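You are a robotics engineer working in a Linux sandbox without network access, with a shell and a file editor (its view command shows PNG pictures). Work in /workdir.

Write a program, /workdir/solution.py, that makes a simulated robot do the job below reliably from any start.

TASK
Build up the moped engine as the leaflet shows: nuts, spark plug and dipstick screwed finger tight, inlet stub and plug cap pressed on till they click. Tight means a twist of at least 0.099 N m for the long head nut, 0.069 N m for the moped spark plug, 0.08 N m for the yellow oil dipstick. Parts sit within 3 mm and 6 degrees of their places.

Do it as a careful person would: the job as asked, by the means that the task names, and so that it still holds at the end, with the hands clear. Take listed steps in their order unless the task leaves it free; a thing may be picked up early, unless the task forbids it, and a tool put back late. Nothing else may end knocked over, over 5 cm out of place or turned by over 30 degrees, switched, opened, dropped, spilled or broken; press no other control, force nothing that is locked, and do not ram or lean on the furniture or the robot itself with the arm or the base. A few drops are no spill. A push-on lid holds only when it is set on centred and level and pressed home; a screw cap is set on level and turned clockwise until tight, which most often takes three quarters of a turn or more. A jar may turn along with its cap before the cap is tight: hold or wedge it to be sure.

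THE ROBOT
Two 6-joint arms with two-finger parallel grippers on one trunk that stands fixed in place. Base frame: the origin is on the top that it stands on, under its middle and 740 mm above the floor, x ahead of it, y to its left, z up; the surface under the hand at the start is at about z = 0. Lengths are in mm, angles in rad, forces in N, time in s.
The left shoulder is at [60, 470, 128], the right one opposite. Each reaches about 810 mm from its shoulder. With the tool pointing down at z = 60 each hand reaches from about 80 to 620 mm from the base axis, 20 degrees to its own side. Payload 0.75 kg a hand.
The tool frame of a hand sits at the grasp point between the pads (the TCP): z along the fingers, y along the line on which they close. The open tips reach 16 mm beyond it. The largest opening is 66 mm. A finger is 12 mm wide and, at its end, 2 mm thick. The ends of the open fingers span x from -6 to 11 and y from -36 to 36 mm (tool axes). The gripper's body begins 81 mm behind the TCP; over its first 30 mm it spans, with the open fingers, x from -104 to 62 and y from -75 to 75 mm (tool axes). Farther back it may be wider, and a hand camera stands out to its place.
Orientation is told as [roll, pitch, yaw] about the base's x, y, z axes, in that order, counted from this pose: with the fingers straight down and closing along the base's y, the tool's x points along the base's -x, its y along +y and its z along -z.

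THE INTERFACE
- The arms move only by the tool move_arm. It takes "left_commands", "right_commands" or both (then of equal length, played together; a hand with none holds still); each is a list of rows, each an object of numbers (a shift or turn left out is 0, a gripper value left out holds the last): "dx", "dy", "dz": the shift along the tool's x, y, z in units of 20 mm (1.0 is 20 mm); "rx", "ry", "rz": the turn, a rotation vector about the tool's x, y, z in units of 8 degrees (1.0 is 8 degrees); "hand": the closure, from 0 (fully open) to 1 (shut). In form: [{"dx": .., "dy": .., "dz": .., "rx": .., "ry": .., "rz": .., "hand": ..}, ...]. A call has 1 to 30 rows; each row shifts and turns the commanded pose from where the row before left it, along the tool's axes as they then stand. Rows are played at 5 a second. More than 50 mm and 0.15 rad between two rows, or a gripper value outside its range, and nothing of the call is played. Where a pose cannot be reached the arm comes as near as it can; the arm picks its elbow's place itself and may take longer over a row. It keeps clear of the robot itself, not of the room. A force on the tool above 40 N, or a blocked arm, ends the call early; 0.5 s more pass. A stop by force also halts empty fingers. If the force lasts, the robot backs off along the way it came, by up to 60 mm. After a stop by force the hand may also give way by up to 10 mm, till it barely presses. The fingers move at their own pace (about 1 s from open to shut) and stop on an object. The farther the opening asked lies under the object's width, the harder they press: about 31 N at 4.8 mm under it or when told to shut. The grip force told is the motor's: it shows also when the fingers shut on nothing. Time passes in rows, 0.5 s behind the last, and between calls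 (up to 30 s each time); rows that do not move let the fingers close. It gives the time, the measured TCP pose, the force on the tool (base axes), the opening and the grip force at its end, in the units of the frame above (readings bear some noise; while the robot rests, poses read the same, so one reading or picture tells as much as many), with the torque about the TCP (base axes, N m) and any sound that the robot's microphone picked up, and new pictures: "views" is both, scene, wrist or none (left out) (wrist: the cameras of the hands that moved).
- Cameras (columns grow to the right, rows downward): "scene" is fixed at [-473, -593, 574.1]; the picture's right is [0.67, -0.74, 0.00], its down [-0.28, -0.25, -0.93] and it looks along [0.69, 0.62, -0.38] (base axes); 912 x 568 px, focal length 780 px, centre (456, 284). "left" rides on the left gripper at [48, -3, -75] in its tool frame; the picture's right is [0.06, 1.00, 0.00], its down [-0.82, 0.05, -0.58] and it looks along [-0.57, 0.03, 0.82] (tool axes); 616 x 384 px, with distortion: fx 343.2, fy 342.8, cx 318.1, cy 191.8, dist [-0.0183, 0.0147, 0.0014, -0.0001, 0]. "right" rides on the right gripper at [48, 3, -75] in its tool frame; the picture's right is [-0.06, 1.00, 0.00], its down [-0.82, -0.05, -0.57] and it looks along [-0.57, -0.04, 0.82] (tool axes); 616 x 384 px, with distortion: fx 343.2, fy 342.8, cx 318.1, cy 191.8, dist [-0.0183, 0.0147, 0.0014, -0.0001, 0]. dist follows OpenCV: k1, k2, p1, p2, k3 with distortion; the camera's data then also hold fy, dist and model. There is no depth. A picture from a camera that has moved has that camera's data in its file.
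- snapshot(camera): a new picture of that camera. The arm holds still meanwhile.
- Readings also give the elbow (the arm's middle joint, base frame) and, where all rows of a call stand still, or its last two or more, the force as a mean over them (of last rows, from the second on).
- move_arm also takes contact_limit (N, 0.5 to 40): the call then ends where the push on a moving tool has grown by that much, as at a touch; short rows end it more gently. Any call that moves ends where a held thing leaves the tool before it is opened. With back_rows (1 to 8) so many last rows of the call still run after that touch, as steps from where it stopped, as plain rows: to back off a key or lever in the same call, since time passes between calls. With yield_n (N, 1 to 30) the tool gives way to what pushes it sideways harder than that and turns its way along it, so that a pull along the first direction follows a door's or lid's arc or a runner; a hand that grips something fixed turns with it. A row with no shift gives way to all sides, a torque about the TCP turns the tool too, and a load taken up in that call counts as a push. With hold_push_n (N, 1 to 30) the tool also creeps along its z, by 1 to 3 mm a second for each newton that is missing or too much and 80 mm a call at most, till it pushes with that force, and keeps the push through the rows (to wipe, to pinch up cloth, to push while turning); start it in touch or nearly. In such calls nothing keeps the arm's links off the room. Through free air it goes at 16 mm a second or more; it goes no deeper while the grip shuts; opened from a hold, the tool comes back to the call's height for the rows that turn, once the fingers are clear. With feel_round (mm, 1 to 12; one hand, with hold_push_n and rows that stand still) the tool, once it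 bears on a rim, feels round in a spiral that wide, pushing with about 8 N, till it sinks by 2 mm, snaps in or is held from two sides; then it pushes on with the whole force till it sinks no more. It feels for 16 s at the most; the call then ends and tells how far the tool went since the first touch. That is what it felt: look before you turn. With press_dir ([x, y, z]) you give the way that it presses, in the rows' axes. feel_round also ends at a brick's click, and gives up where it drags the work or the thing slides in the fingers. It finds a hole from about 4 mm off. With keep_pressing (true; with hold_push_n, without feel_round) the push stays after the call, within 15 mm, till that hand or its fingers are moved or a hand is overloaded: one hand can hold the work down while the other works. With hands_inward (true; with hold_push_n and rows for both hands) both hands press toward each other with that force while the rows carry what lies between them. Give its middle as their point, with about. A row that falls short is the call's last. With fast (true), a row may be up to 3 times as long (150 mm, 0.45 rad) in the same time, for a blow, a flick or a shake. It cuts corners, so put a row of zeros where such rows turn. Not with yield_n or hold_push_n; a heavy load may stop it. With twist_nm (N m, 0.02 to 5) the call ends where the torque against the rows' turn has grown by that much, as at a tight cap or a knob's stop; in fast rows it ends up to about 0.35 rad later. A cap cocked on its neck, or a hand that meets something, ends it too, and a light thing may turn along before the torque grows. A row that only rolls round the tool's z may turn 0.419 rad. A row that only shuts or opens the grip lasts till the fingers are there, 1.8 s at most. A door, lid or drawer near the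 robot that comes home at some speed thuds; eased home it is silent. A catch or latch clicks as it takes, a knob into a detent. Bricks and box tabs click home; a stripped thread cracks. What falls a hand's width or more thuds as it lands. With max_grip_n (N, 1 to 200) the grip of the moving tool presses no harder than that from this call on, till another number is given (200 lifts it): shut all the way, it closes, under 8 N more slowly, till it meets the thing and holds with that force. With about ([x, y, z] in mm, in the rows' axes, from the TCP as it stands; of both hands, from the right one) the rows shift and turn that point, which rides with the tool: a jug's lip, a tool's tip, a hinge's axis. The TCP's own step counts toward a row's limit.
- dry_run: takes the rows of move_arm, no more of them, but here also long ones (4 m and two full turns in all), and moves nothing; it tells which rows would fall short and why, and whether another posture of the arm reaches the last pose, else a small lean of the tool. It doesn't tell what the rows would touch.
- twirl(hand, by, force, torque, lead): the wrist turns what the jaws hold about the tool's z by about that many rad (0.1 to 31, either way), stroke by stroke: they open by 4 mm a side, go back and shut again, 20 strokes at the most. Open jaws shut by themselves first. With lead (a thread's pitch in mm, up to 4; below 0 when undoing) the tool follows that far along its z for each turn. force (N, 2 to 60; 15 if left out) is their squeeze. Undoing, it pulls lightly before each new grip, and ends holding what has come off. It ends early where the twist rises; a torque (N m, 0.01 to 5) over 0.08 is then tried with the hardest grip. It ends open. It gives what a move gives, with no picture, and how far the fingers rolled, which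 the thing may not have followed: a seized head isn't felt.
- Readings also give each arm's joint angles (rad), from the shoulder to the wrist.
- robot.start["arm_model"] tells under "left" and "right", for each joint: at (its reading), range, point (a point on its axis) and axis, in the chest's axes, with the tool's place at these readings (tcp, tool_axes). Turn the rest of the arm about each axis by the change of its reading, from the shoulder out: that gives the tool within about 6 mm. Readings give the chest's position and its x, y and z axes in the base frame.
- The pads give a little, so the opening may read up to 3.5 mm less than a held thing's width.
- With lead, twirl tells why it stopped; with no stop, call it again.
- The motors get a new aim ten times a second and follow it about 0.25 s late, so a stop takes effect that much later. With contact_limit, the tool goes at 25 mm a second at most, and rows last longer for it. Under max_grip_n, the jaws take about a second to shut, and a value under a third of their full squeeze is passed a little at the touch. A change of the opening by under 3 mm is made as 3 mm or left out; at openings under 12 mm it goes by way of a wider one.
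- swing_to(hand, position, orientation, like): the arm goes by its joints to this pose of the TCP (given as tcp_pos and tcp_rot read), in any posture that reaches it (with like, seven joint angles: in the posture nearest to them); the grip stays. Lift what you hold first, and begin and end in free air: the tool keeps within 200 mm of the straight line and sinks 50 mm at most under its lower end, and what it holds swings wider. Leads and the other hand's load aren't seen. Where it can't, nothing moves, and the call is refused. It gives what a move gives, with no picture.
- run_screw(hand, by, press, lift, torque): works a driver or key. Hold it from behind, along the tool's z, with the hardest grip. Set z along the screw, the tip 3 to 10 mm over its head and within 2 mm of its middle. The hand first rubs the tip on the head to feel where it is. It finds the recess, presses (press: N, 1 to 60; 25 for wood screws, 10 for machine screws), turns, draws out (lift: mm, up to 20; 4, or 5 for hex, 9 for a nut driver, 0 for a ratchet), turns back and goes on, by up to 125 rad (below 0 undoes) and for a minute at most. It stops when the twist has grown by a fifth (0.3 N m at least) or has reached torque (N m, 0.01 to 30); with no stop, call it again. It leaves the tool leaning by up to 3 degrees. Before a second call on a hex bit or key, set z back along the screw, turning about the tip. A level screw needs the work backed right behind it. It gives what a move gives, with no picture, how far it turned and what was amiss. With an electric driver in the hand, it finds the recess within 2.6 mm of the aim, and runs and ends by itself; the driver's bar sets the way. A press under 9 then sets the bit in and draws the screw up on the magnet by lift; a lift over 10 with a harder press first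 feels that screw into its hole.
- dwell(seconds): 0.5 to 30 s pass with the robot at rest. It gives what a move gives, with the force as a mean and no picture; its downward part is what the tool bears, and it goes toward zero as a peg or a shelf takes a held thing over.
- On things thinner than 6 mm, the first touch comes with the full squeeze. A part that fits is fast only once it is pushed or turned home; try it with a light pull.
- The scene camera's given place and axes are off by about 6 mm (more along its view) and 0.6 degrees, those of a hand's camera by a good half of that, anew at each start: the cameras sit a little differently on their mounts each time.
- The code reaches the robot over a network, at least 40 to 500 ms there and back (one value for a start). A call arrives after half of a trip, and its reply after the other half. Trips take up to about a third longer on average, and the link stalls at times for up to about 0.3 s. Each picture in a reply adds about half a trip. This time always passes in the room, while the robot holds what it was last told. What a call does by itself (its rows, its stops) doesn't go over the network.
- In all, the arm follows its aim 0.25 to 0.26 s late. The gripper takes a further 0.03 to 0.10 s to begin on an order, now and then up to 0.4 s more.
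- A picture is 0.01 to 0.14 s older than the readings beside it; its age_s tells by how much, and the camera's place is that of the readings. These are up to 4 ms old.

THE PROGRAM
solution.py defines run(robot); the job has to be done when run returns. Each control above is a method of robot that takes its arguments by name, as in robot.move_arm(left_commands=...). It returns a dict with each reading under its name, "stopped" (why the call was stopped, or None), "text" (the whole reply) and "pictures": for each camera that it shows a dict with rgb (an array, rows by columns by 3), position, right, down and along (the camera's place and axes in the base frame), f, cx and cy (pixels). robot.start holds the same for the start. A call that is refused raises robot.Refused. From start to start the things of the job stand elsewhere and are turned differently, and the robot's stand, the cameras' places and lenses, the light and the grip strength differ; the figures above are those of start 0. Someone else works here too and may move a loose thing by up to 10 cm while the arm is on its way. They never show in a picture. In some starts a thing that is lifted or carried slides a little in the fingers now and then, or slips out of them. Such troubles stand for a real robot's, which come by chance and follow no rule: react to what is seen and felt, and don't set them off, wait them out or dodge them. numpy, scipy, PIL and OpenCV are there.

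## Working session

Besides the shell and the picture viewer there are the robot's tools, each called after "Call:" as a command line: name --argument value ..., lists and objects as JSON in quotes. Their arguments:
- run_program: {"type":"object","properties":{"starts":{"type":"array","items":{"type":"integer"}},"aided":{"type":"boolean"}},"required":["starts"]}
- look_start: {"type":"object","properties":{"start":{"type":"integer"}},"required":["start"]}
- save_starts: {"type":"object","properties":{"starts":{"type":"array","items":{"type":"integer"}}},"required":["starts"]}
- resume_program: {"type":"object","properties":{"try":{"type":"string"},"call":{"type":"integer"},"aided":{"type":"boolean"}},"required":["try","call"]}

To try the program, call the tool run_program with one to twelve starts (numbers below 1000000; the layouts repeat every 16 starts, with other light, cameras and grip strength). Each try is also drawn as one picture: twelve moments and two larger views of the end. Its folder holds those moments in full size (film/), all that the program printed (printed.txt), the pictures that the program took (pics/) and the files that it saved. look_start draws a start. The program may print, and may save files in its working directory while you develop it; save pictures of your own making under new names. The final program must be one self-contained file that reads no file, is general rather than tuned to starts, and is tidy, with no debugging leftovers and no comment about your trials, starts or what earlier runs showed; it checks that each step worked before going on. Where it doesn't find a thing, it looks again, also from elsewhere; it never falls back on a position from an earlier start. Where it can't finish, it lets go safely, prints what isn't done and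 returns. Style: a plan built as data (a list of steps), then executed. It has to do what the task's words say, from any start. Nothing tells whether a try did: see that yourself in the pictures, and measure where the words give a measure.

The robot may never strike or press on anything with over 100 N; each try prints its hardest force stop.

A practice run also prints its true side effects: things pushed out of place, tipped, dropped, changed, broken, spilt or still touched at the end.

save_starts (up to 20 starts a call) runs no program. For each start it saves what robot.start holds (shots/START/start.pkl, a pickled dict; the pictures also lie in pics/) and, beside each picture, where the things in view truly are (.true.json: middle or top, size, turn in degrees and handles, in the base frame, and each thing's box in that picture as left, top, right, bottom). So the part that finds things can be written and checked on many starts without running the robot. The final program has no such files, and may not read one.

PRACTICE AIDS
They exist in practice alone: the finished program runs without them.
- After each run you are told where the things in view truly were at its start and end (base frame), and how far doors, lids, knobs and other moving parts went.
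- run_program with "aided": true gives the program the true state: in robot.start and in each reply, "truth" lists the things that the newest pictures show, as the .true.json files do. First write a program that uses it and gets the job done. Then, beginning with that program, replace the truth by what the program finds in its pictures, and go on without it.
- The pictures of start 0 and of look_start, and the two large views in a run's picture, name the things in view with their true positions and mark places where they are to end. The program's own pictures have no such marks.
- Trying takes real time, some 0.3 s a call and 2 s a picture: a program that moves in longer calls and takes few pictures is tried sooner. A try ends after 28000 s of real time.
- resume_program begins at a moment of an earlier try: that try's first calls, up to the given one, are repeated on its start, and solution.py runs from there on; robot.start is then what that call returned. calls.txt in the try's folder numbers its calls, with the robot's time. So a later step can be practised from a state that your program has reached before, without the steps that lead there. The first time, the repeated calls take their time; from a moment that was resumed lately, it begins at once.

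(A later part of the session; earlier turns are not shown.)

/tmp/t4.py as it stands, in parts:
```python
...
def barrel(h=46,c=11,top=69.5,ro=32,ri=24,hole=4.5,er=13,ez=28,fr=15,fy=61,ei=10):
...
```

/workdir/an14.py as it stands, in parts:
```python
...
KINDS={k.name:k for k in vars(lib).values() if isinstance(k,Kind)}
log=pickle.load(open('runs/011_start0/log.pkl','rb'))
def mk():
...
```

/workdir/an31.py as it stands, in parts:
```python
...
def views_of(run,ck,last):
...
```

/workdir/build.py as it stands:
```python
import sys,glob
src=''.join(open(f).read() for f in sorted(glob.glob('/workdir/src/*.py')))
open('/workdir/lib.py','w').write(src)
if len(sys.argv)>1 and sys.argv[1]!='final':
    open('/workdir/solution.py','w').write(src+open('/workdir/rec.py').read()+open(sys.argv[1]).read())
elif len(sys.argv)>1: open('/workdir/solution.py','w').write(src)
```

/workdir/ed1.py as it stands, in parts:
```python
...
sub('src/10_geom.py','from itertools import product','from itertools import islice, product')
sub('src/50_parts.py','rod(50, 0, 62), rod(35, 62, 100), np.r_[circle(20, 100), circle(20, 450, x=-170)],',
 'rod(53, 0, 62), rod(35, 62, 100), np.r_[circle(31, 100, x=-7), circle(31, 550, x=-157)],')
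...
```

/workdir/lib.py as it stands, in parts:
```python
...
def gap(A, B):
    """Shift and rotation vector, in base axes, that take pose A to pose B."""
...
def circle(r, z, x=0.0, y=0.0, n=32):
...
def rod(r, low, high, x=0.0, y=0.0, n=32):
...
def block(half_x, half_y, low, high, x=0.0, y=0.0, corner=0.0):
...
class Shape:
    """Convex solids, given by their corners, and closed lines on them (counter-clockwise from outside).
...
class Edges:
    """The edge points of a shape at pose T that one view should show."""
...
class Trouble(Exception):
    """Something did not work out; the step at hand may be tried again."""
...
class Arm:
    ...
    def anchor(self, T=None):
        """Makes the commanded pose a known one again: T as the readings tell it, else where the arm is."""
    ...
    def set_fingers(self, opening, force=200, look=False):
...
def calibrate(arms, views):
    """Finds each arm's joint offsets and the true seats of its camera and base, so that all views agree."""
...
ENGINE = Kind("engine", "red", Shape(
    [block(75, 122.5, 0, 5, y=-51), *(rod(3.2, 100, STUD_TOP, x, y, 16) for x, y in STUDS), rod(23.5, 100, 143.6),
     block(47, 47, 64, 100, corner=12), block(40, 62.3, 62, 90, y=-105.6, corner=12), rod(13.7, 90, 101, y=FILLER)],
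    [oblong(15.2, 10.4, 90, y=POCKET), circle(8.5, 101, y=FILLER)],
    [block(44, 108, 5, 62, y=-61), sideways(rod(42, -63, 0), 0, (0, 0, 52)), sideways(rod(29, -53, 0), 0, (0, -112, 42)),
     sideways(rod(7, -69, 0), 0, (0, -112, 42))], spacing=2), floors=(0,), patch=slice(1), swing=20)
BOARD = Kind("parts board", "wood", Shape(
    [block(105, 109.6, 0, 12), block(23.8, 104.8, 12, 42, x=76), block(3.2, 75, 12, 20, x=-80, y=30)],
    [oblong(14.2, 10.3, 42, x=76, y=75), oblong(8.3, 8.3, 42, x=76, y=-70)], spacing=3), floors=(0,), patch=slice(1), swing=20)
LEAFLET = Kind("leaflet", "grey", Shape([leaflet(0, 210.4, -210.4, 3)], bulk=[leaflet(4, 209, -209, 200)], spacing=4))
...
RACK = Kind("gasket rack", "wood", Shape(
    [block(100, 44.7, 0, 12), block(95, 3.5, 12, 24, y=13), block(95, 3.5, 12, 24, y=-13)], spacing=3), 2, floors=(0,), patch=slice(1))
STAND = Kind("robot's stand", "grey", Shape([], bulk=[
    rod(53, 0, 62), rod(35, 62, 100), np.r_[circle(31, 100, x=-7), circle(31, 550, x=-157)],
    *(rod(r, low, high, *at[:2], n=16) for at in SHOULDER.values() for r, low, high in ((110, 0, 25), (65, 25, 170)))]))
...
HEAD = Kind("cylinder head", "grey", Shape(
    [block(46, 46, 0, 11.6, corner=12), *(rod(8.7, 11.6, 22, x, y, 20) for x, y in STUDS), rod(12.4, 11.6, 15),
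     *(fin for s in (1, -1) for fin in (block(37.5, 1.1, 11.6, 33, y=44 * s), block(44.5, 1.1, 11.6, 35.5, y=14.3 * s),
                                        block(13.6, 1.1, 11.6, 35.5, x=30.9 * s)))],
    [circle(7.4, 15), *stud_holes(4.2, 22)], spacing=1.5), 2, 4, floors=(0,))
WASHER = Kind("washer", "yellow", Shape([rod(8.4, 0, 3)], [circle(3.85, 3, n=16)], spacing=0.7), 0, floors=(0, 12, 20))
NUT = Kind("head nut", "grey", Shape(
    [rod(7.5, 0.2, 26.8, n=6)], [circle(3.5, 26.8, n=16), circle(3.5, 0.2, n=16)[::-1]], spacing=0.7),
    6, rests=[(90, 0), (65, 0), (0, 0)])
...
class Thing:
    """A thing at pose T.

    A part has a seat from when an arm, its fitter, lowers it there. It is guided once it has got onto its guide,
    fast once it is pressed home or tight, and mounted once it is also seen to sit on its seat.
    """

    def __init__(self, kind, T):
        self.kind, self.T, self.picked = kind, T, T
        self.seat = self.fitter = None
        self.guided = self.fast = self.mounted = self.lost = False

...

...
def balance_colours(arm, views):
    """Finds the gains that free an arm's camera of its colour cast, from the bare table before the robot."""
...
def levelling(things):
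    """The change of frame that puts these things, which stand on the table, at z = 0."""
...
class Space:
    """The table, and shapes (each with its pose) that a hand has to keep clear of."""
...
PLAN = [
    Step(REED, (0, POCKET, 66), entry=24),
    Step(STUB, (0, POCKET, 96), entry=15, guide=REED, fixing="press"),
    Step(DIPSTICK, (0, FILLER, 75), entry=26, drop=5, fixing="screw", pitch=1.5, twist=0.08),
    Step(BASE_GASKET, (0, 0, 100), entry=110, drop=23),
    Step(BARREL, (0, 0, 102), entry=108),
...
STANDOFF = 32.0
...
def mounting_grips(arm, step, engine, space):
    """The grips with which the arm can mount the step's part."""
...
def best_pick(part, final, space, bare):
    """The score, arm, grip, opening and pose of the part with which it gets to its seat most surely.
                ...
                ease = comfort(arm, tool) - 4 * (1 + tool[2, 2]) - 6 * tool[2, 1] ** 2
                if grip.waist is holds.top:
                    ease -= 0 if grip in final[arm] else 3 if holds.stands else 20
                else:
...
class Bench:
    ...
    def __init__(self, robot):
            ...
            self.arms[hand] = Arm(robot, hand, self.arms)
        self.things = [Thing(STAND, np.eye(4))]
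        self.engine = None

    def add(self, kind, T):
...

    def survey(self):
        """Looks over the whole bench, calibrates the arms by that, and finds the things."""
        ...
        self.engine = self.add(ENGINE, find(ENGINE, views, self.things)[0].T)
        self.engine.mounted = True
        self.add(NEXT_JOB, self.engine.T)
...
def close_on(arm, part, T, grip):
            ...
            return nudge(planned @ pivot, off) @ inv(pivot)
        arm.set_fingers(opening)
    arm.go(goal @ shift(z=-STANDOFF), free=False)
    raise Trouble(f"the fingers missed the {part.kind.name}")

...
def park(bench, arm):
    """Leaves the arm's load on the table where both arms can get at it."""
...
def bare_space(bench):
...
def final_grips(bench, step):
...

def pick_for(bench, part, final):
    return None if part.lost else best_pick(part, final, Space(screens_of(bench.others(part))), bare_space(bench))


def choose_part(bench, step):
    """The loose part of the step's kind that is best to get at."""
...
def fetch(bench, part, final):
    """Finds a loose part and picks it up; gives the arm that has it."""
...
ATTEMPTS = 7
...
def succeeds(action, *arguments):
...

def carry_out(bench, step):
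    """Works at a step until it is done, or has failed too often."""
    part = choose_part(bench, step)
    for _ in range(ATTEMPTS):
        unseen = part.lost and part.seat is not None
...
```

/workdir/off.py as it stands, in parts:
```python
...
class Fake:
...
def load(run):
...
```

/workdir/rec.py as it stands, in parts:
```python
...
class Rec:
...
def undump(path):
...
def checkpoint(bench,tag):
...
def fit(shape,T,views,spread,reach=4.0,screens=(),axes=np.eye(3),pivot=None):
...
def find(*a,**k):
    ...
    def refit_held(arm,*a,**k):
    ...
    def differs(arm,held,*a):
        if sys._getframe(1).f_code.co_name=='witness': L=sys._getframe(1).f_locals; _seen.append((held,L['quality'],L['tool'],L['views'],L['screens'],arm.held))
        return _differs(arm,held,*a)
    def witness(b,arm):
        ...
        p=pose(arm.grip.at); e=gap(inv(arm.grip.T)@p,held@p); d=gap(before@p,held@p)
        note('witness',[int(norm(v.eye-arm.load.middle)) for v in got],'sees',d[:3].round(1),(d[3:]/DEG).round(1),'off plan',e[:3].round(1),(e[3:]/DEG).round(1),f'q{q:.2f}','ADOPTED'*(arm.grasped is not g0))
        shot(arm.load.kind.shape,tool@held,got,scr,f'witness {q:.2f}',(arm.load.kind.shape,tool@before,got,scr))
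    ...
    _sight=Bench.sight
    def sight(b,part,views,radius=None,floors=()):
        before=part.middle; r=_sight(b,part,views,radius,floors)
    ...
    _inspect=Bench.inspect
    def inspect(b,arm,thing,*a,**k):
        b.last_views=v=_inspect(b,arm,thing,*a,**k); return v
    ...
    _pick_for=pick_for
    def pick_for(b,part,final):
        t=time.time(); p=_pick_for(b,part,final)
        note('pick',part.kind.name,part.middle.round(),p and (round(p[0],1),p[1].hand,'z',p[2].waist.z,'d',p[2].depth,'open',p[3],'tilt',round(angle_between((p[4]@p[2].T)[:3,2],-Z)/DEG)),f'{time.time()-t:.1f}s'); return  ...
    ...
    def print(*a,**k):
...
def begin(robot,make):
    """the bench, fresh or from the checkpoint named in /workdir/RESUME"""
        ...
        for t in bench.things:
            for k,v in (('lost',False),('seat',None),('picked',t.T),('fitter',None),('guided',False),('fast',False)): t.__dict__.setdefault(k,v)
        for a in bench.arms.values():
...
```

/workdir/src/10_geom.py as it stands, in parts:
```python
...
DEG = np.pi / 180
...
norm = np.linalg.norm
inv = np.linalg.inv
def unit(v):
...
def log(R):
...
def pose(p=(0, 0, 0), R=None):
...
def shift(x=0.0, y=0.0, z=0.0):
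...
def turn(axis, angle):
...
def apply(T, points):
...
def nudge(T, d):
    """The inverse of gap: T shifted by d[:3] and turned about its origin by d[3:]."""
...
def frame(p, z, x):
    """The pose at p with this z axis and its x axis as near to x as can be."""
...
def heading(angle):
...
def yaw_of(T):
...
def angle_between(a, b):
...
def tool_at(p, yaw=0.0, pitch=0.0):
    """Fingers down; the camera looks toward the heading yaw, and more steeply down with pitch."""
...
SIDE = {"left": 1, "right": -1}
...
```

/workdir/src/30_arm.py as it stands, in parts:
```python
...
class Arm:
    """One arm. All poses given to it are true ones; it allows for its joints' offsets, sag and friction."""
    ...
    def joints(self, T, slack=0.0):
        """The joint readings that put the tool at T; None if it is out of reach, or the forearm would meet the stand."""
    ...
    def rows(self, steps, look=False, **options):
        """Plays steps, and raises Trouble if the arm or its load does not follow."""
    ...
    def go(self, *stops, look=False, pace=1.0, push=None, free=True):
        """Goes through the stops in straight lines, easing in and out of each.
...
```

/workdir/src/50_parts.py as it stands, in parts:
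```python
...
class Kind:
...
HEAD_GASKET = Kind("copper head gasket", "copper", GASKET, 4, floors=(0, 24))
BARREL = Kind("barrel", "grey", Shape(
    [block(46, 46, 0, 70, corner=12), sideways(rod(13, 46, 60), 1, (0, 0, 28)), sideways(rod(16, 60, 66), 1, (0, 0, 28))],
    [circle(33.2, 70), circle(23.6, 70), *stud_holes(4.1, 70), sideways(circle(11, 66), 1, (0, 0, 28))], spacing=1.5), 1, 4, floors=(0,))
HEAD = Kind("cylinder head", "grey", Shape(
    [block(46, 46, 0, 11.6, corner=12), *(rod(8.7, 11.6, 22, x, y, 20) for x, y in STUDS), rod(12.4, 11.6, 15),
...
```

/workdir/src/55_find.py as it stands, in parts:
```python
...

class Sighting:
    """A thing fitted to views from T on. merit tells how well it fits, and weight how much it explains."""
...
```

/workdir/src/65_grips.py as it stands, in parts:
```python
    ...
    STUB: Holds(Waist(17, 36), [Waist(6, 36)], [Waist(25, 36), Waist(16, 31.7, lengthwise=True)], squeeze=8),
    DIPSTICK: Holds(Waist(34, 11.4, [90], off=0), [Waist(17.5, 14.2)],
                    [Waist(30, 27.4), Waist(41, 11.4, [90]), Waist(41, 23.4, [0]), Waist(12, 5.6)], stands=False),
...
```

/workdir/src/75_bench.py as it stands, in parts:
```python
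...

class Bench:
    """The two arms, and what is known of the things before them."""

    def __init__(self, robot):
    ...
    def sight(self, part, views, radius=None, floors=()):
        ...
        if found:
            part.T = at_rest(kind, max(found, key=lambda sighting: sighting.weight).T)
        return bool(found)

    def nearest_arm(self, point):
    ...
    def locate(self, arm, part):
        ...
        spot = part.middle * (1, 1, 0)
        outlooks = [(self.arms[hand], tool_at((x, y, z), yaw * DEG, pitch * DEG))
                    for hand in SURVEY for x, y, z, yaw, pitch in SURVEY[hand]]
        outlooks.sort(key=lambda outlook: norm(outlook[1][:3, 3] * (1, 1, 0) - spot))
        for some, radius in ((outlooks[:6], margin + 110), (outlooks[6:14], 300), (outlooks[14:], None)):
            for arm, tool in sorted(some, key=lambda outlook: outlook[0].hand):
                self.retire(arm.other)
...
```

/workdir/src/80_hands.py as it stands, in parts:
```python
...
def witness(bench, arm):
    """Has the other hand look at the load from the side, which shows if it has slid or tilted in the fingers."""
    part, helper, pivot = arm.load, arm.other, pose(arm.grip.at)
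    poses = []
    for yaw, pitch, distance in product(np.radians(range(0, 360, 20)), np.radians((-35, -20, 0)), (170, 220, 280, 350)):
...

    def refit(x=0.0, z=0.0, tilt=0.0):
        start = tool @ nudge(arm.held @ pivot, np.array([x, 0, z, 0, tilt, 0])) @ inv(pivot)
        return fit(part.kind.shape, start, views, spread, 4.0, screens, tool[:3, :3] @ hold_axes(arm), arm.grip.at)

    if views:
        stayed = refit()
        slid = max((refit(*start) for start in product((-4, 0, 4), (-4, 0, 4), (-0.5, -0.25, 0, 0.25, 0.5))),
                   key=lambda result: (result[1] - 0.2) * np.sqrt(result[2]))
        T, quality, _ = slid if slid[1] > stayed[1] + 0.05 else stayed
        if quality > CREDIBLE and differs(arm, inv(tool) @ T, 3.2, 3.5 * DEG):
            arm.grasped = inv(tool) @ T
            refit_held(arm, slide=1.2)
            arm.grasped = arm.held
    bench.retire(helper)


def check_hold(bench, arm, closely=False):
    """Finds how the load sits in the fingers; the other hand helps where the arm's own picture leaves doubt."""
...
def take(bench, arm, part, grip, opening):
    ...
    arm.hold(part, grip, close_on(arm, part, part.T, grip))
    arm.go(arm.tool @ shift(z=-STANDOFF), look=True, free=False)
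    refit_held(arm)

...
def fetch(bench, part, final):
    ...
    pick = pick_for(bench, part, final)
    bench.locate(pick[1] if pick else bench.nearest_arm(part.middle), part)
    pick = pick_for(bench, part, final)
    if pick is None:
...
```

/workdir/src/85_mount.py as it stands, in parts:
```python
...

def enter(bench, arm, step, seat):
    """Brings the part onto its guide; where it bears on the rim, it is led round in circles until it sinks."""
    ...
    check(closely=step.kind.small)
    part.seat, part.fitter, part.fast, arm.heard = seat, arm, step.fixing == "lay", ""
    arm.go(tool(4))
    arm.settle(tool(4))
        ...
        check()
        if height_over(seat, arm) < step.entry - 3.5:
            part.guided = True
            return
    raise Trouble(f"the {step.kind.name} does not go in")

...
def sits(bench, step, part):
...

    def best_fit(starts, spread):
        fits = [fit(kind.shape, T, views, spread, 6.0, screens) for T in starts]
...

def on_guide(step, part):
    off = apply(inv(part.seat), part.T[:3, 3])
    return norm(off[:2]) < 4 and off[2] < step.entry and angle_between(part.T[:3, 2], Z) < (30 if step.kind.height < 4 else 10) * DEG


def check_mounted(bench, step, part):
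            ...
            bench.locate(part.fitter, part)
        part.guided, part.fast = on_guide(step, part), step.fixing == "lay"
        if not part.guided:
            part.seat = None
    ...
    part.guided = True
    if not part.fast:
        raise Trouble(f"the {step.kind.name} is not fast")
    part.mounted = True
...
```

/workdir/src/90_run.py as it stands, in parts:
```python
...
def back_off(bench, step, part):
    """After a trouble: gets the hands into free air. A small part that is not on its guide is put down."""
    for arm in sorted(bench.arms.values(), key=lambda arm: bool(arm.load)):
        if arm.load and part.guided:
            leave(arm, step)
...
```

```bash
cd /workdir && cat > ed2.py <<'E'
from sub import sub,cut
sub('src/65_grips.py','Waist(17.5, 14.2)','Waist(18, 14.2)')
P='src/50_parts.py'
cut(P,'BARREL = Kind(','HEAD = Kind(','''FINS, PORT = block(46, 46, 0, 70, corner=12), sideways(circle(11, 66), 1, (0, 0, 28))
PIPE = [sideways(piece, 1, (0, 0, 28)) for piece in (rod(13, 46, 60), rod(16, 60, 66))]
EXHAUST = Shape(PIPE, [PORT], [FINS])
BARREL = Kind("barrel", "grey", Shape(
    [FINS, *PIPE], [circle(33.2, 70), circle(23.6, 70), *stud_holes(4.1, 70), PORT], spacing=1.5), 1, 4, floors=(0,))
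''')
B='src/75_bench.py'
sub(B,'''

class Bench:''','''

def outlooks(arm, thing, pitches=(-15, 10)):
    """Poses of the tool from which its camera looks at a thing from near by."""
    sight = unit((-0.3, 0, 1))
    return [tool_at(thing.middle, yaw * DEG, pitch * DEG) @ pose(-arm.mount[:3, 3] - sight * (distance + 0.8 * thing.kind.shape.radius))
            for yaw, pitch, distance in product(range(0, 360, 30), pitches, (140, 200, 280))]


class Bench:''')
cut(B,'    def inspect(','    def sight(','''    def inspect(self, arm, thing, count=2):
        """Pictures of a thing from near by."""
        self.retire(arm.other)
        return self.look_from(arm, outlooks(arm, thing), thing.kind.shape, thing.T, thing, count)

    def orient(self, arm, barrel):
        """Looks round the barrel until it is plain on which side its exhaust is."""
        sides, views = [barrel.T @ turn(Z, quarters * np.pi / 2) for quarters in (0, 1, -1, 2)], []
        for side in sides:
            barrel.T = side
            views += self.look_from(arm, outlooks(arm, barrel, (-35, -20)), EXHAUST, side, None, 1)
            fits = [fit(EXHAUST, T, views, (1, 1, 1, 0.01, 0.01, 0.02), 3.0, self.screens(arm, barrel))[1:] for T in sides]
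            (quality, pixels), barrel.T = max(zip(fits, sides), key=lambda option: (option[0][0] - 0.3) * option[0][1])
            if quality > 0.45 and pixels > 150:
                return

''')
sub(B,'''            part.T = at_rest(kind, max(found, key=lambda sighting: sighting.weight).T)
''','''            T = at_rest(kind, max(found, key=lambda sighting: sighting.weight).T)
            part.T = T @ turn(Z, np.pi / 2 * round(yaw_of(inv(T) @ part.T) * 2 / np.pi) * (kind is BARREL))
''')
sub(B,'''        outlooks = [(self.arms[hand], tool_at((x, y, z), yaw * DEG, pitch * DEG))
                    for hand in SURVEY for x, y, z, yaw, pitch in SURVEY[hand]]
        outlooks.sort(key=lambda outlook: norm(outlook[1][:3, 3] * (1, 1, 0) - spot))
        for some, radius in ((outlooks[:6], margin + 110), (outlooks[6:14], 300), (outlooks[14:], None)):
            for arm, tool in sorted(some, key=lambda outlook: outlook[0].hand):''','''        posts = [(self.arms[hand], tool_at((x, y, z), yaw * DEG, pitch * DEG)) for hand in SURVEY for x, y, z, yaw, pitch in SURVEY[hand]]
        posts.sort(key=lambda post: norm(post[1][:3, 3] * (1, 1, 0) - spot))
        for some, radius in ((posts[:6], margin + 110), (posts[6:14], 300), (posts[14:], None)):
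            for arm, tool in sorted(some, key=lambda post: post[0].hand):''')
H='src/80_hands.py'
sub(H,'''    bench.locate(pick[1] if pick else bench.nearest_arm(part.middle), part)
''','''    arm = pick[1] if pick else bench.nearest_arm(part.middle)
    bench.locate(arm, part)
    if part.kind is BARREL:
        bench.orient(arm, part)
''')
sub(H,'''    arm.go(arm.tool @ shift(z=-STANDOFF), look=True, free=False)
''','''    on_engine = part.middle[2] > 90
    arm.go(shift(z=STANDOFF) @ arm.tool if on_engine else arm.tool @ shift(z=-STANDOFF), look=True, free=False)
''')
cut(H,'    def refit(x=0.0','    bench.retire(helper)','''    def refit(x=0.0, z=0.0, tilt=0.0):
        start = tool @ nudge(arm.held @ pivot, np.array([x, 0, z, 0, tilt, 0])) @ inv(pivot)
        return fit(part.kind.shape, start, views, spread, 4.0, screens, tool[:3, :3] @ hold_axes(arm), arm.grip.at)

    if views:
        stayed = best_fit(part.kind, [refit()], views, screens)
        starts = product((-4, 0, 4), (-4, 0, 4), (-0.5, -0.25, 0, 0.25, 0.5))
        slid = best_fit(part.kind, [refit(*start) for start in starts], views, screens)
        T, merit = slid if slid[1] > stayed[1] + 0.05 else stayed
        if merit > 0.8 * CREDIBLE and differs(arm, inv(tool) @ T, 3.2, 3.5 * DEG):
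            before, arm.grasped = arm.match, inv(tool) @ T
            if refit_held(arm, slide=1.2) > before - 0.04:
                arm.grasped = arm.held
            else:
                arm.grasped = grasped
                refit_held(arm)
''')
sub(H,'''    part, helper, pivot = arm.load, arm.other, pose(arm.grip.at)
''','''    part, helper, pivot, grasped = arm.load, arm.other, pose(arm.grip.at), arm.grasped
''')
sub('src/55_find.py','''class Sighting:''','''def best_fit(kind, fits, views, screens):
    """The pose and the merit of the best of these fits; a coloured thing has to show its colour."""
    def rated(T, quality, pixels):
        merit = quality * (1 if kind.colour == "grey" else 0.25 + 0.75 * colour_share(kind, T, views, screens))
        return (merit - 0.15) * np.sqrt(pixels), T, merit

    return max((rated(*result) for result in fits), key=lambda rating: rating[0])[1:]


class Sighting:''')
M='src/85_mount.py'
sub(M,'''def enter(bench''','''def sunk(step, part):
    """How far the whole underside of the part lies below the mouth of its guide."""
    corners = step.kind.shape.corners
    return step.entry - apply(inv(part.seat) @ part.T, corners[corners[:, 2] < 0.5])[:, 2].max()


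def enter(bench''')
sub(M,'''    part.seat, part.fitter, part.fast, arm.heard = seat, arm, step.fixing == "lay", ""
''','''    part.seat, part.fitter, part.fast, arm.heard, held = seat, arm, False, "", arm.held
''')
sub(M,'''        if height_over(seat, arm) < step.entry - 3.5:
            part.guided = True
            return
''','''        part.guided = sunk(step, part) > 3.3
        if part.guided:
            return
        if not step.kind.small and differs(arm, held, 4, 4 * DEG):
            break
''')
cut(M,'    def best_fit(starts','def on_guide','''    def look_for(starts, spread):
        return best_fit(kind, [fit(kind.shape, T, views, spread, 6.0, screens) for T in starts], views, screens)

    turns = np.arange(0, 2 * np.pi / kind.turns - 0.01, 0.35) if step.fixing == "screw" else [0]
    T, merit = look_for((seated @ shift(z=z) @ turn(Z, spin) for z in (0, 3.5, 7) for spin in turns), (1.5, 1.5, 2, 0.04, 0.04, 0.2))
    off = apply(inv(seat), T[:3, 3])
    if merit > 0.8 * CREDIBLE and norm(off[:2]) < 3 and off[2] < 2.8 and angle_between(T[:3, 2], seat[:3, 2]) < 5 * DEG:
        part.T = frame(T[:3, 3], seat[:3, 2], T[:3, 0])
        return True
    tilts = (0.22, 0.45) if kind.height < 4 else (0.27,) * kind.small
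    leans = [np.eye(4)] + [turn(heading(k * np.pi / 4), tilt) for k in range(8) for tilt in tilts]
    starts = [T] + [seated @ shift(z=z) @ lean for z in np.arange(4, step.entry + 5, 4) for lean in leans]
    T, merit = look_for(starts, (2, 2, 3, 0.15, 0.15, 0.3))
    part.T, part.lost = (T, False) if merit > CREDIBLE else (seated, True)
    return False


''')
sub(M,'''    return norm(off[:2]) < 4 and off[2] < step.entry and angle_between(part.T[:3, 2], Z) < (30 if step.kind.height < 4 else 10) * DEG
''','''    return norm(off[:2]) < 4 and sunk(step, part) > 0 and angle_between(part.T[:3, 2], Z) < (30 if step.kind.height < 4 else 10) * DEG
''')
sub(M,'''        part.guided, part.fast = on_guide(step, part), step.fixing == "lay"
''','''        part.guided, part.fast = on_guide(step, part), False
''')
sub(M,'''    if not part.fast:
''','''    if step.fixing in FIXINGS and not part.fast:
''')
R='src/90_run.py'
sub(R,'''    for arm in sorted(bench.arms.values(), key=lambda arm: bool(arm.load)):
''','''    seat = bench.engine.T @ step.seat
    if part.lost and part.seat is None and norm((part.middle - seat[:3, 3])[:2]) < 60:
        part.seat, part.fitter = seat, bench.nearest_arm(seat[:3, 3])
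    for arm in sorted(bench.arms.values(), key=lambda arm: bool(arm.load)):
''')
sub('rec.py',"L['quality']","L['merit']")
sub('rec.py',"'ADOPTED'*(arm.grasped is not g0)","'ADOPTED'*(arm.grasped is not g0)")
E
python3 ed2.py && python3 build.py && cat > an37.py <<'E'
from an31 import *
for s in range(8):
    run=f'033_start{s}'; ck=int(open(f'runs/{run}/ck/list.txt').readline().split()[0])
    b,V=views_of(run,ck,ck); bar=next(t for t in b.things if t.kind is BARREL); scr=screens_of(b.others(bar)); out=[]
    for k in range(4):
        T=bar.T@turn(Z,k*np.pi/2); r=[]
        for v in V.values():
            if v.arm.hand=='left':
                px=Edges(EXHAUST,T,v,scr).pixels.sum()
                if px>120: r.append((px,fit(EXHAUST,T,[v],(1,1,1,.01,.01,.02),3.0,scr)[1]))
        out.append(' '.join(f'{q:.2f}/{px:.0f}' for px,q in sorted(r)[::-1][:3]))
    print(s,' | '.join(out))
E
OMP_NUM_THREADS=1 python3 an37.py
```

```text
0 0.55/257 0.42/254 0.58/250 | 0.10/233 0.15/192 0.15/131 | 0.21/207 0.11/182 | 0.06/253 0.06/245 0.05/144
1 0.53/292 0.61/187 | 0.12/253 0.11/237 0.09/176 | 0.17/310 0.20/295 0.12/246 | 0.12/162 0.13/144
2 0.62/253 0.39/251 0.51/240 | 0.19/266 0.24/185 0.12/154 | 0.20/188 0.10/142 | 0.13/255 0.11/249 0.15/216
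3 0.56/152 | 0.08/253 0.07/149 0.12/143 | 0.25/271 0.19/261 0.18/247 | 0.14/241
4 0.52/204 0.57/156 | 0.15/258 0.07/227 0.06/211 | 0.13/314 0.08/236 0.08/137 | 0.04/153 0.03/121
5 0.60/194 0.59/151 0.58/125 | 0.20/275 0.14/264 0.24/259 | 0.20/266 0.13/162 0.07/156 | 0.13/135
6 0.46/274 0.57/152 |  | 0.10/285 0.08/154 | 0.15/241 0.13/163 0.14/149
7 0.58/223 0.47/223 0.44/213 | 0.22/229 0.15/217 0.21/215 | 0.06/170 | 0.10/235
```

```bash
cd /workdir && sed -i 's/if quality > 0.45 and pixels > 150/if quality > 0.4 and pixels > 150/' src/75_bench.py && cat > an38.py <<'E'
"""an38.py RUNPREFIX: the last twists of each screwed part"""
import pickle,glob,sys,numpy as np
for run in sorted(glob.glob(f'/workdir/runs/{sys.argv[1]}*')):
    f=open(run+'/log.pkl','rb'); L={}
    while True:
        try: n,name,kw,r=pickle.load(f)
        except EOFError: break
        L[n]=(name,kw,r)
    last=min(L)-1
    for l in open(run+'/ck/list.txt'):
        n=int(l.split()[0])
        if 'mounted' in l and any(w in l for w in('nut','spark','dipstick')):
            seq=[]
            for k in range(last,n):
                if k in L and L[k][0]=='move_arm':
                    name,kw,r=L[k]; h='left' if 'left_commands' in kw else 'right'; rows=kw[h+'_commands']
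                    if 'twist_nm' in kw: seq.append('S%d%s'%(100*r[h+'_wrist_torque'][2],'!'*bool(r['stopped'])))
                    elif len(rows)==1 and abs(abs(rows[0]['rz'])-0.04/0.13963)<0.01: seq.append('%d'%round(100*r[h+'_wrist_torque'][2]))
                    if 'crack' in r['text']: seq.append('CRACK')
            print(run[-1],l.split()[-1][:4],sum(s[0]=='S' for s in seq),' '.join(seq[-24:]))
        last=n
E
python3 an38.py 033
```

```text
0 dips 7 S2 S4 S5 S9 S7 S8 S-17! 15 19 18 17 39
1 dips 6 S7 S2 S4 S6 S5 S13 14 14 23 20 18 22 17 24 38
1 nut 8 S7 S5 S2 S4 S5 S3 S6 S-18! 16 25 27 30
1 nut 8 S1 S8 S7 S3 S6 S3 S3 S-23! 9 16 26 27 26 31
1 nut 8 S4 S5 S4 S4 S3 S4 S8 S-26! -4 8 14 30
1 nut 8 S9 S-27! 9 15 20 24 24 17 22 24 21 20 18 22 20 16 17 13 12 10 8 4 3 4
1 plug 6 S4 S-9! 12 13 5 7 9 8 11 11 13 16 19 17 12 14 14 12 12 9 6 5 12 10
2 dips 7 S7 S7 S9 S5 S5 S9 S-19! 18 18 20 26 57
2 nut 8 S4 S7 S5 S7 S1 S5 S6 S-21! 20 22 22 25 26 31
2 nut 8 S8 S5 S6 S3 S6 S3 S4 S-23! 21 31
2 nut 8 S8 S6 S4 S0 S2 S6 S4 S-28! 12 32
2 nut 8 S4 S5 S2 S4 S5 S6 S3 S-23! 29 31
2 plug 6 S5 S-11! 13 16 13 14 17 17 17 18 20 18 23 19 18 18 16 14 10 10 6 8 9 10
3 dips 6 S4 S6 S8 S5 S5 S15 16 18 16 18 18 20 22 42
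4 dips 6 S9 S3 S6 S3 S4 S17 17 17 19 18 23 21 57
4 nut 8 S4 S8 S5 S5 S7 S6 S7 S-23! 11 26 28 30
4 nut 8 S6 S2 S5 S3 S7 S4 S5 S-22! -1 18 33
4 nut 8 S3 S6 S6 S8 S6 S4 S6 S-24! 1 14 28 34
4 nut 8 S8 S6 S6 S5 S7 S7 S8 S-31! -5 3 16 28 35
4 plug 6 S5 S-16! 15 19 17 15 13 16 17 20 13 13 16 8 8 5 8 17 12 18 16 19 19 19
5 dips 6 S8 S8 S9 S2 S9 S-11! 17 15 19 21 20 18 40
5 nut 8 S2 S2 S3 S3 S2 S5 S5 S-21! 16 18 22 22 24 27 33
5 nut 8 S6 S5 S6 S2 S7 S5 S2 S-17! 13 19 20 28 28 30
5 nut 8 S1 S8 S5 S1 S4 S7 S3 S-26! -3 13 25 32
5 nut 8 S7 S7 S5 S6 S1 S5 S8 S-24! 3 12 23 29 35
5 plug 6 S4 S-13! 12 16 16 18 14 14 17 14 10 7 11 7 6 10 9 13 20 22 21 17 16 15
6 dips 7 S7 S9 S3 S5 S4 S4 S-21! 19 20 39
6 nut 8 S6 S5 S3 S7 S1 S6 S6 S-21! 7 21 26 29 28 29 30
6 nut 8 S5 S6 S5 S2 S6 S4 S7 S-21! 12 28 27 32
6 nut 8 S6 S4 S6 S8 S1 S5 S6 S-17! 19 28 31
6 nut 8 S4 S5 S2 S2 S3 S7 S5 S-22! 10 22 29 33
6 plug 6 S4 S-11! 20 17 19 23 15 12 17 11 13 8 8 10 13 10 15 18 19 14 14 11 13 9
7 dips 6 S4 S4 S5 S5 S3 S-7! 17 22 19 20 18 41
7 nut 8 S3 S2 S6 S5 S6 S6 S3 S-21! 7 26 22 26 28 26 24 29 32
7 nut 8 S6 S8 S5 S5 S6 S4 S4 S-17! 24 23 24 25 26 30
7 nut 8 S8 S2 S5 S5 S5 S9 S6 S-30! -3 8 24 33
```

```bash
cd /workdir && python3 build.py && ls /tmp/things*.pkl | wc -l; cat off.py | head -30; (OMP_NUM_THREADS=1 timeout 560 python3 an14.py 0 1 2 3 4 5 6 7 > /tmp/a.txt 2>&1 &  OMP_NUM_THREADS=1 timeout 560 python3 an14.py 8 9 10 11 12 13 14 15 > /tmp/b.txt 2>&1; wait); cat /tmp/a.txt /tmp/b.txt
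```

```text
16
"""offline: rebuild Views from a run's log"""
import pickle, numpy as np, cv2
from lib import *
import lib
np.set_printoptions(suppress=True,linewidth=200,precision=2)
class Fake:
    def __init__(s,start): s.start=start
def load(run):
    log=pickle.load(open(f'/workdir/runs/{run}/log.pkl','rb')); cal=pickle.load(open(f'/workdir/runs/{run}/cal.pkl','rb'))
    r=Fake(log[0][2]); arms={}
    for h in SIDE:
        a=arms[h]=Arm(r,h,arms); a.offsets,a.mount,a.told_mount=cal[h][:3]; a.base=cal[h][3] if len(cal[h])>3 else np.eye(4)
    V={}
    for i,(n,kw,rep) in enumerate(log[1:],1):
        for h,p in rep.get('pictures',{}).items():
            if h in arms:
                a=arms[h]; a.read(rep); a.q=joints_near(h,camera_pose(p)@inv(a.told_mount),a.q); V[i]=View(a,p)
    return V,log
def tri(obs):
    """obs: (view,u,v) in rot180 raw picture coords"""
    A=np.zeros((3,3));b=np.zeros(3)
    for v,x,y in obs:
        d=v.rays([615-x,383-y]); M=np.eye(3)-np.outer(d,d); A+=M; b+=M@v.eye
    P=np.linalg.solve(A,b)
    return P,max(norm(v.project(P)-[615-x,383-y]) for v,x,y in obs)
def draw(items,views,out='/tmp/m.png',cols=3,size=600,pad=1.25,screens=(),both=False,rot=True,half=None):
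    """items: list of (shape,T); crop round first"""
    tiles=[]
    for v in views:
        uv=v.project(apply(items[0][1],items[0][0].corners)); lo,hi=np.clip(uv.min(0),0,v.size),np.clip(uv.max(0),0,v.size)
0 4s bloc:Lt stub:RtPLt dips:R0a12d9H nut:!none nut:R0a0d4H nut:R0a0d6H nut:R0a0d6H cap:R0a0d9H
1 3s bloc:Rt stub:Rt dips:L0a24d7H nut:R0a0d6H nut:R0a15d4H nut:R0a0d7H nut:R0a0d7H cap:R4a12d6PR0a0d7H
2 4s bloc:Rt stub:Rt dips:R2a14d9(r2.3)PL0a12d9H nut:R0a24d4(r2.5)H nut:R0a0d4H nut:R0a24d6H nut:R0a0d4H cap:R4a12d7PR0a0d7H
3 3s bloc:Lt stub:Rt dips:L0a12d9H nut:R0a0d6H nut:R0a12d3H nut:R0a0d4H nut:R0a0d4H cap:R0a0d7H
4 4s bloc:Rt stub:Rt dips:R1a19d9(r2.5)PL0a12d9H nut:R0a19d6H nut:R0a0d6H nut:R0a15d3(r1.7)H nut:R0a0d7H cap:R0a0d7H
5 4s bloc:RtPLt stub:Lt dips:R0a12d9H nut:R0a0d4H nut:R0a12d6(r2.9)H nut:R0a12d3(r3.0)H nut:R2a12d4PR0a0d6H cap:R0a0d9H
6 4s bloc:Rt stub:Rt dips:R0a19d9(r2.6)PL0a12d9H nut:R0a12d7H nut:R0a36d3H nut:R0a12d4H nut:R0a0d6H cap:R0a0d9H
7 3s bloc:Lt stub:RtPLt dips:R0a12d9H nut:R0a12d3(r0.8)H nut:R0a0d4H nut:R0a0d6H nut:R0a0d6H cap:R0a0d7H
8 4s bloc:Lt stub:Rt dips:L0a15d7H nut:R0a0d6H nut:R0a19d3H nut:R0a0d6H nut:R0a0d6H cap:R4a3d7PR0a0d7H
9 4s bloc:L2a12d6PL2a12d9PR1a12d3H stub:Lt dips:R0a12d9H nut:R0a15d3(r2.8)H nut:R0a12d4(r2.7)H nut:R0a0d4H nut:R0a0d6H cap:R0a12d7H
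10 3s bloc:Rt stub:Rt dips:R1a0d9PL0a12d9H nut:R0a0d4H nut:R0a0d4H nut:R0a12d4H nut:R0a0d6H cap:R0a12d7H
11 3s bloc:Rt stub:Rt dips:R1a0d9PL0a19d9H nut:R0a0d6H nut:R0a0d6H nut:R0a0d6H nut:R0a0d6H cap:R0a0d9H
12 6s bloc:R2a0d6PR0a1d4H stub:RtPLt dips:R0a12d9H nut:L0a36d6(r2.8)PR0a0d6H nut:L0a15d4(r2.8)PR0a0d6H nut:R0a0d6(r2.5)H nut:R0a0d6H cap:R0a0d9H
13 3s bloc:Rt stub:Rt dips:R1a0d9PL0a12d9H nut:R0a12d7H nut:R0a0d6H nut:R0a0d4H nut:R0a12d6H cap:R0a12d7H
14 6s bloc:RtPLt stub:RtPLt dips:L1a36d9PR0a12d9H nut:!none nut:R0a0d6H nut:R0a0d4H nut:R0a12d4H cap:R0a15d4H
15 3s bloc:RtPLt stub:RtPLt dips:R0a15d7H nut:R0a12d6(r2.7)H nut:R0a0d4H nut:R0a0d6H nut:R0a0d6H cap:R0a0d7H
```

```bash
cd /workdir && cat > an39.py <<'E'
from off import *
import sys
KINDS={k.name:k for k in vars(lib).values() if isinstance(k,Kind)}
for k in (0,14):
    things=[Thing(KINDS[n],T) for n,T in pickle.load(open(f'/tmp/things{k}.pkl','rb'))]
    L=levelling([t for t in things if t.kind in (ENGINE,BOARD,RACK,BARREL,HEAD)])
    for t in things[1:]: t.T=L@t.T
    E=things[1].T; B=next(t for t in things if t.kind is BOARD).T
    print(k,'engine',E[:3,3].round(),round(yaw_of(E)/DEG),'board in engine',apply(inv(E),B[:3,3]).round(),round(yaw_of(inv(E)@B)/DEG))
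    for t in things:
        if t.kind is NUT: print('  nut',t.middle.round(),'in engine',apply(inv(E),t.middle).round(),(E[:3,:3].T@t.T[:3,2]).round(2))
E
python3 an39.py; python3 pv.py 033_start0 19,20,21,23 2
```

```text
0 engine [294. 153.   1.] 0 board in engine [  -6. -338.   -4.] -1
  nut [352. -61.   7.] in engine [  58. -214.    5.] [ 0.63 -0.78  0.05]
  nut [250. -61.  12.] in engine [ -44. -214.   10.] [ 0.35 -0.84  0.42]
  nut [  96. -100.    6.] in engine [-198. -253.    2.] [ 0.51 -0.85 -0.09]
  nut [ 305. -243.   17.] in engine [  11. -396.   12.] [ 0.99 -0.07  0.11]
14 engine [299. 201.   1.] -1 board in engine [ -16. -314.   -3.] 2
  nut [359. 126.  14.] in engine [ 61. -74.  13.] [-0.86  0.51 -0.09]
  nut [ 232. -130.   18.] in engine [ -63. -331.   15.] [-0.95 -0.31 -0.01]
  nut [ 108. -280.    5.] in engine [-186. -483.    1.] [0.62 0.78 0.04]
  nut [145.  87.   5.] in engine [-153. -116.    4.] [ 0.39  0.92 -0.05]
```

View /tmp/m.png

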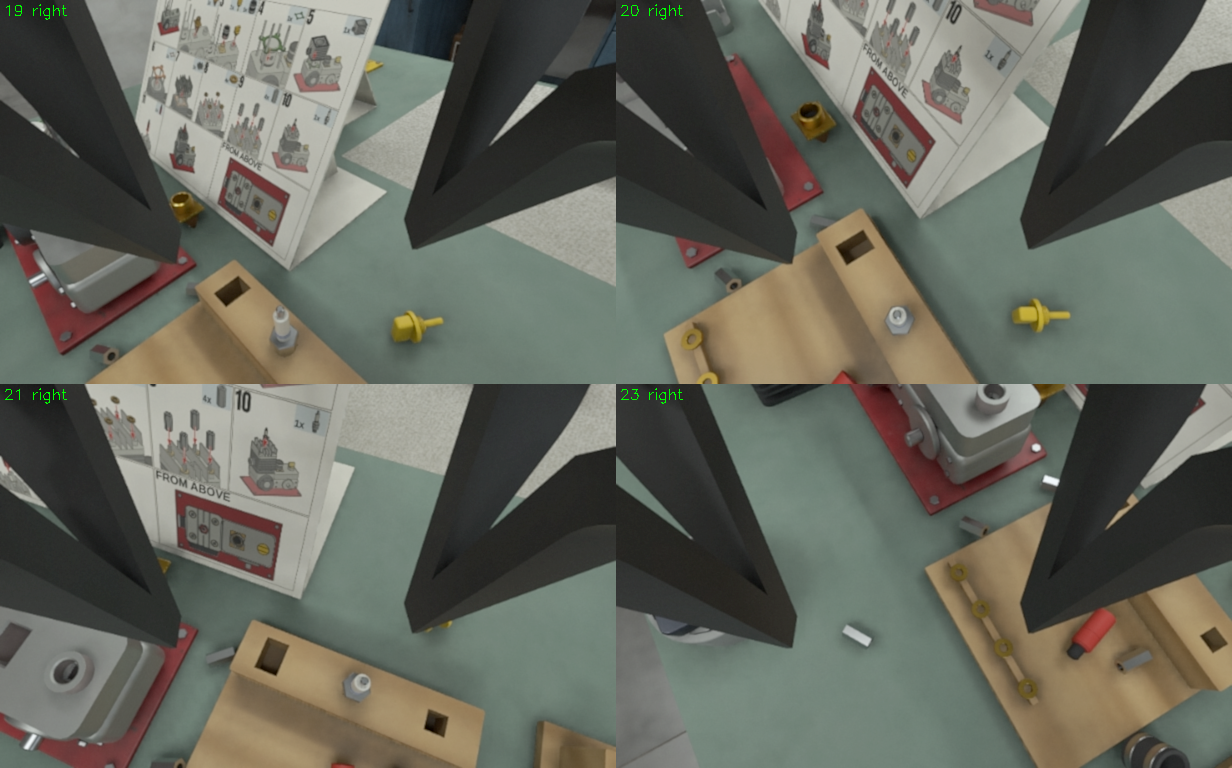

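```bash
cd /workdir && cat > an40.py <<'E'
from off import *
import sys,time
KINDS={k.name:k for k in vars(lib).values() if isinstance(k,Kind)}
log=pickle.load(open('runs/011_start0/log.pkl','rb'))
def mk():
    arms={}
    for h in SIDE: arms[h]=Arm(Fake(log[0][2]),h,arms)
    for a in arms.values(): a.q=a.joints(a.home)
    return arms
def show(r):
    if r is None: return 'none'
    sc,arm,grip,opening,T=r; return f'{sc:.1f}{arm.hand[0]} z{grip.waist.z} d{grip.depth} a{angle_between(-(T@grip.T)[:3,2],Z)/DEG:.0f} o{opening}'
for k in map(int,sys.argv[1:]):
    things=[Thing(KINDS[n],T) for n,T in pickle.load(open(f'/tmp/things{k}.pkl','rb'))]
    L=levelling([t for t in things if t.kind in (ENGINE,BOARD,RACK,BARREL,HEAD)])
    for t in things[1:]: t.T=L@t.T
    arms=mk(); engine=things[1]; engine.mounted=True; first=[copy(t) for t in things]
    for step in PLAN:
        part=next(t for t in things if t.kind is step.kind and not t.mounted); i=things.index(part)
        if step.kind.small and step.kind is not WASHER:
            bare=Space(screens_of([t for t in things if t.mounted or t.kind in (LEAFLET,STAND)]))
            final={a:mounting_grips(a,step,engine,bare) for a in arms.values()}
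            late=best_pick(part,final,Space(screens_of([t for t in things if t is not part])),bare)
            early=best_pick(part,final,Space(screens_of(first[:i]+first[i+1:])),bare)
            if late is None or late[0]<-6 and step.kind is NUT or early and early[0]>late[0]+1: print(k,step.kind.name,part.middle.round(),'late',show(late),'| early',show(early),flush=True)
        part.T=engine.T@step.seat; part.mounted=True
E
(OMP_NUM_THREADS=1 timeout 560 python3 an40.py 0 1 2 3 4 5 6 7 > /tmp/a.txt 2>&1 &  OMP_NUM_THREADS=1 timeout 560 python3 an40.py 8 9 10 11 12 13 14 15 > /tmp/b.txt 2>&1; wait); cat /tmp/a.txt /tmp/b.txt
```

```text
0 head nut [352. -61.   7.] late none | early -4.2r z4 d5.5 a0 o26
2 head nut [ 189. -349.    7.] late -6.0r z4 d4 a24 o20 | early -6.0r z4 d4 a24 o20
4 head nut [407.  12.   7.] late -7.9r z4 d3 a15 o26 | early -7.9r z4 d3 a15 o26
5 head nut [397.  40.   6.] late -7.6r z4 d3 a12 o26 | early -7.6r z4 d3 a12 o26
5 head nut [ 348. -167.   18.] late -11.0r z13.5 d4 a12 o39 | early -11.0r z13.5 d4 a12 o39
6 head nut [318. -93.   6.] late -8.4r z4 d3 a36 o22 | early -6.2r z4 d3 a15 o22
7 head nut [ 18. 122.   6.] late -9.1r z4 d3 a12 o26 | early -9.1r z4 d3 a12 o26
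8 head nut [406. -14.   7.] late -6.4r z4 d3 a19 o22 | early -4.9r z4 d5.5 a0 o26
9 head nut [336.   5.   6.] late -6.3r z4 d3 a15 o22 | early -6.3r z4 d3 a15 o22
9 head nut [375. -17.  12.] late -8.1r z4 d4 a12 o22 | early -8.1r z4 d4 a12 o22
12 head nut [374. 257.  11.] late -11.9l z4 d5.5 a36 o26 | early -11.0l z4 d5.5 a24 o22
12 head nut [393. 205.   7.] late -12.1l z4 d4 a15 o26 | early -11.6l z4 d4 a15 o22
14 head nut [359. 126.  14.] late none | early -13.8l z4 d5.5 a24 o26
```

```bash
cd /workdir && cat > ed3.py <<'E'
from sub import sub,cut
B='src/75_bench.py'
cut(B,'    def survey(self):','        self.engine.mounted = True','''    def survey(self, rise=0.0):
        """Looks over the whole bench, calibrates the arms by that, and finds the things."""
        views, self.things = [], [Thing(STAND, np.eye(4))]
        for arm in self.arms.values():
            arm.anchor(arm.home)
        for hand, arm in self.arms.items():
            for x, y, z, yaw, pitch in SURVEY[hand]:
                arm.go(tool_at((x, y, z + rise), yaw * DEG, pitch * DEG), look=True)
                views.append(arm.view)
            arm.go(arm.home)
        calibrate(self.arms, views)
        for arm in self.arms.values():
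            balance_colours(arm, views)
        engines = [sighting.T for sighting in find(ENGINE, views, self.things) if sighting.merit > 0.6 * CREDIBLE]
        if not engines:
            raise Trouble("the engine is not to be found")
        self.engine = self.add(ENGINE, engines[0])
''')
sub(B,'''        self.things = [Thing(STAND, np.eye(4))]
        self.engine = None
''','''        self.things, self.engine = [], None
''')
F='src/55_find.py'
sub(F,'''    fast once it is pressed home or tight, and mounted once it is also seen to sit on its seat.
''','''    fast once it is pressed home or tight, and mounted once it is also seen to sit on its seat. misses holds the
    arm and the tool's pose of each try to pick it up that failed.
''')
sub(F,'''        self.kind, self.T, self.picked = kind, T, T
''','''        self.kind, self.T, self.picked, self.misses = kind, T, T, []
''')
C='src/70_choice.py'
sub(C,'''                if grip.waist is holds.top:
''','''                ease -= sum(1 + 2 * (norm(gap(tool, missed)[3:]) < 10 * DEG) for who, missed in part.misses if who is arm)
                if grip.waist is holds.top:
''')
H='src/80_hands.py'
sub(H,'''    arm.set_fingers(opening)
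    part.T = at_rest''','''    arm.set_fingers(opening)
    part.misses.append((arm, part.T @ grip.T))
    part.T = at_rest''')
sub(H,'''    on_engine = part.middle[2] > 90
''','''    part.misses, on_engine = [], part.middle[2] > 90
''')
sub(H,'''def pick_for(bench, part, final):
    return None if part.lost else best_pick(part, final, Space(screens_of(bench.others(part))), bare_space(bench))
''','''def pick_for(bench, part, final, shapes=()):
    """The best pick for a part among the other things and these further shapes, or None."""
    return None if part.lost else best_pick(part, final, Space([*screens_of(bench.others(part)), *shapes]), bare_space(bench))
''')
R='src/90_run.py'
cut(R,'def carry_out(',None,'''def make_room(bench, step):
    """Sets aside those parts for a step that the earlier steps would box in."""
    final, built = final_grips(bench, step), [(s.kind.shape, bench.engine.T @ s.seat) for s in PLAN[:PLAN.index(step)]]
    for part, _ in product([thing for thing in bench.things if thing.kind is step.kind], range(3)):
        now, later = pick_for(bench, part, final), pick_for(bench, part, final, built)
        if now and (not later or later[0] < now[0] - 1.4) and not succeeds(lambda: park(bench, fetch(bench, part, final))):
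            succeeds(back_off, bench, step, part)


def carry_out(bench, step):
    """Works at a step until it is done, or has failed too often."""
    part = next((arm.load for arm in bench.arms.values() if arm.load), None) or choose_part(bench, step)
    for _ in range(ATTEMPTS):
        unseen = part.lost and part.seat is not None
        if not unseen and not succeeds(mount, bench, step, part):
            succeeds(back_off, bench, step, part)
        in_hand = any(arm.load for arm in bench.arms.values())
        if part.seat is not None and not in_hand and succeeds(check_mounted, bench, step, part):
            return
    raise Trouble(f"the {step.kind.name} could not be mounted")


def stand_down(bench, arm):
    """Puts down what the hand still holds, and takes the hand away."""
    if arm.load:
        park(bench, arm)
    bench.retire(arm)


def run(robot):
    bench, left = Bench(robot), list(PLAN)
    if succeeds(bench.survey) or succeeds(bench.survey, 25):
        for step in {step.kind: step for step in reversed(PLAN[1:]) if step.kind.small}.values():
            make_room(bench, step)
        while left and succeeds(carry_out, bench, left[0]):
            left.pop(0)
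    for arm in bench.arms.values():
        succeeds(stand_down, bench, arm)
    print("Not done: " + ", ".join(step.kind.name for step in left) + "." if left else "The engine is built up.")
''')
sub(R,'''    part = next((arm.load for arm in bench.arms.values() if arm.load), None) or choose_part(bench, step)
''','''    part = choose_part(bench, step)
''')
sub('rec.py',"def pick_for(b,part,final):\n        t=time.time(); p=_pick_for(b,part,final)","def pick_for(b,part,final,shapes=()):\n        t=time.time(); p=_pick_for(b,part,final,shapes)")
sub('rec.py',"('guided',False),","('guided',False),('misses',[]),")
E
python3 ed3.py && cat > exp/full.py <<'E'

def run(robot):
    b,resumed=begin(robot,Bench)
    try:
        if not resumed:
            b.survey(); checkpoint(b,'survey')
            for step in {step.kind: step for step in reversed(PLAN[1:]) if step.kind.small}.values(): make_room(b,step)
            checkpoint(b,'room')
        done=sum(t.mounted for t in b.things)-1
        for step in PLAN[done:]: carry_out(b,step)
        print('ALL DONE')
    except Trouble as e: print('GAVE UP',e)
    except Exception: traceback.print_exc(file=sys.stdout); return
    for arm in b.arms.values(): succeeds(stand_down,b,arm)
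E
python3 build.py && python3 -m pyflakes lib.py 2>/dev/null | head; cat > an41.py <<'E'
from dv import *
import time
for s in (0,7):
    ck=int(open(f'runs/033_start{s}/ck/list.txt').readline().split()[0]); b=undump(f'runs/033_start{s}/ck/{ck}.pkl')
    for t in b.things: t.misses=[]
    t0=time.time()
    for step in {step.kind: step for step in reversed(PLAN[1:]) if step.kind.small}.values():
        final, built = final_grips(b, step), [(s.kind.shape, b.engine.T @ s.seat) for s in PLAN[:PLAN.index(step)]]
        for part in [t for t in b.things if t.kind is step.kind]:
            now, later = pick_for(b, part, final), pick_for(b, part, final, built)
            print(step.kind.name,part.middle.round(),now and round(now[0],1),later and round(later[0],1))
    print(time.time()-t0)
E
OMP_NUM_THREADS=1 python3 an41.py
```

```text
plug cap [ 282. -205.   22.] -4.0 -4.0
spark plug [ 364. -186.   63.] -3.0 -3.0
head nut [352. -60.   7.] -4.3 None
head nut [250. -61.  12.] -5.1 -5.3
head nut [  96. -100.    7.] -4.6 -4.6
head nut [ 306. -243.   17.] -4.1 -4.1
washer [ 208. -176.   21.] -3.0 -3.0
washer [ 208. -136.   21.] -3.0 -3.0
washer [209. -96.  21.] -3.0 -3.0
washer [ 207. -216.   21.] -3.0 -3.0
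dipstick [ 472. -251.   13.] -4.2 -4.2
inlet stub [ 267. -317.   21.] -3.6 -3.6
4.071579217910767
plug cap [ 154. -127.   10.] -4.1 -4.1
spark plug [ 358. -142.   64.] -3.0 -3.0
head nut [ 19. 122.   6.] -9.5 -9.5
head nut [ 308. -169.   19.] -4.1 -4.1
head nut [123.  62.   6.] -4.1 -4.1
head nut [ 307. -130.   19.] -4.8 -4.8
washer [ 202. -179.   22.] -3.0 -3.0
washer [200. -59.  22.] -0.1 -0.1
washer [ 201. -139.   21.] -3.0 -3.0
washer [200. -99.  21.] -3.0 -3.0
dipstick [ 416. -254.   15.] -4.5 -4.5
inlet stub [ 135. -246.   16.] -3.0 -3.0
2.1352386474609375
```

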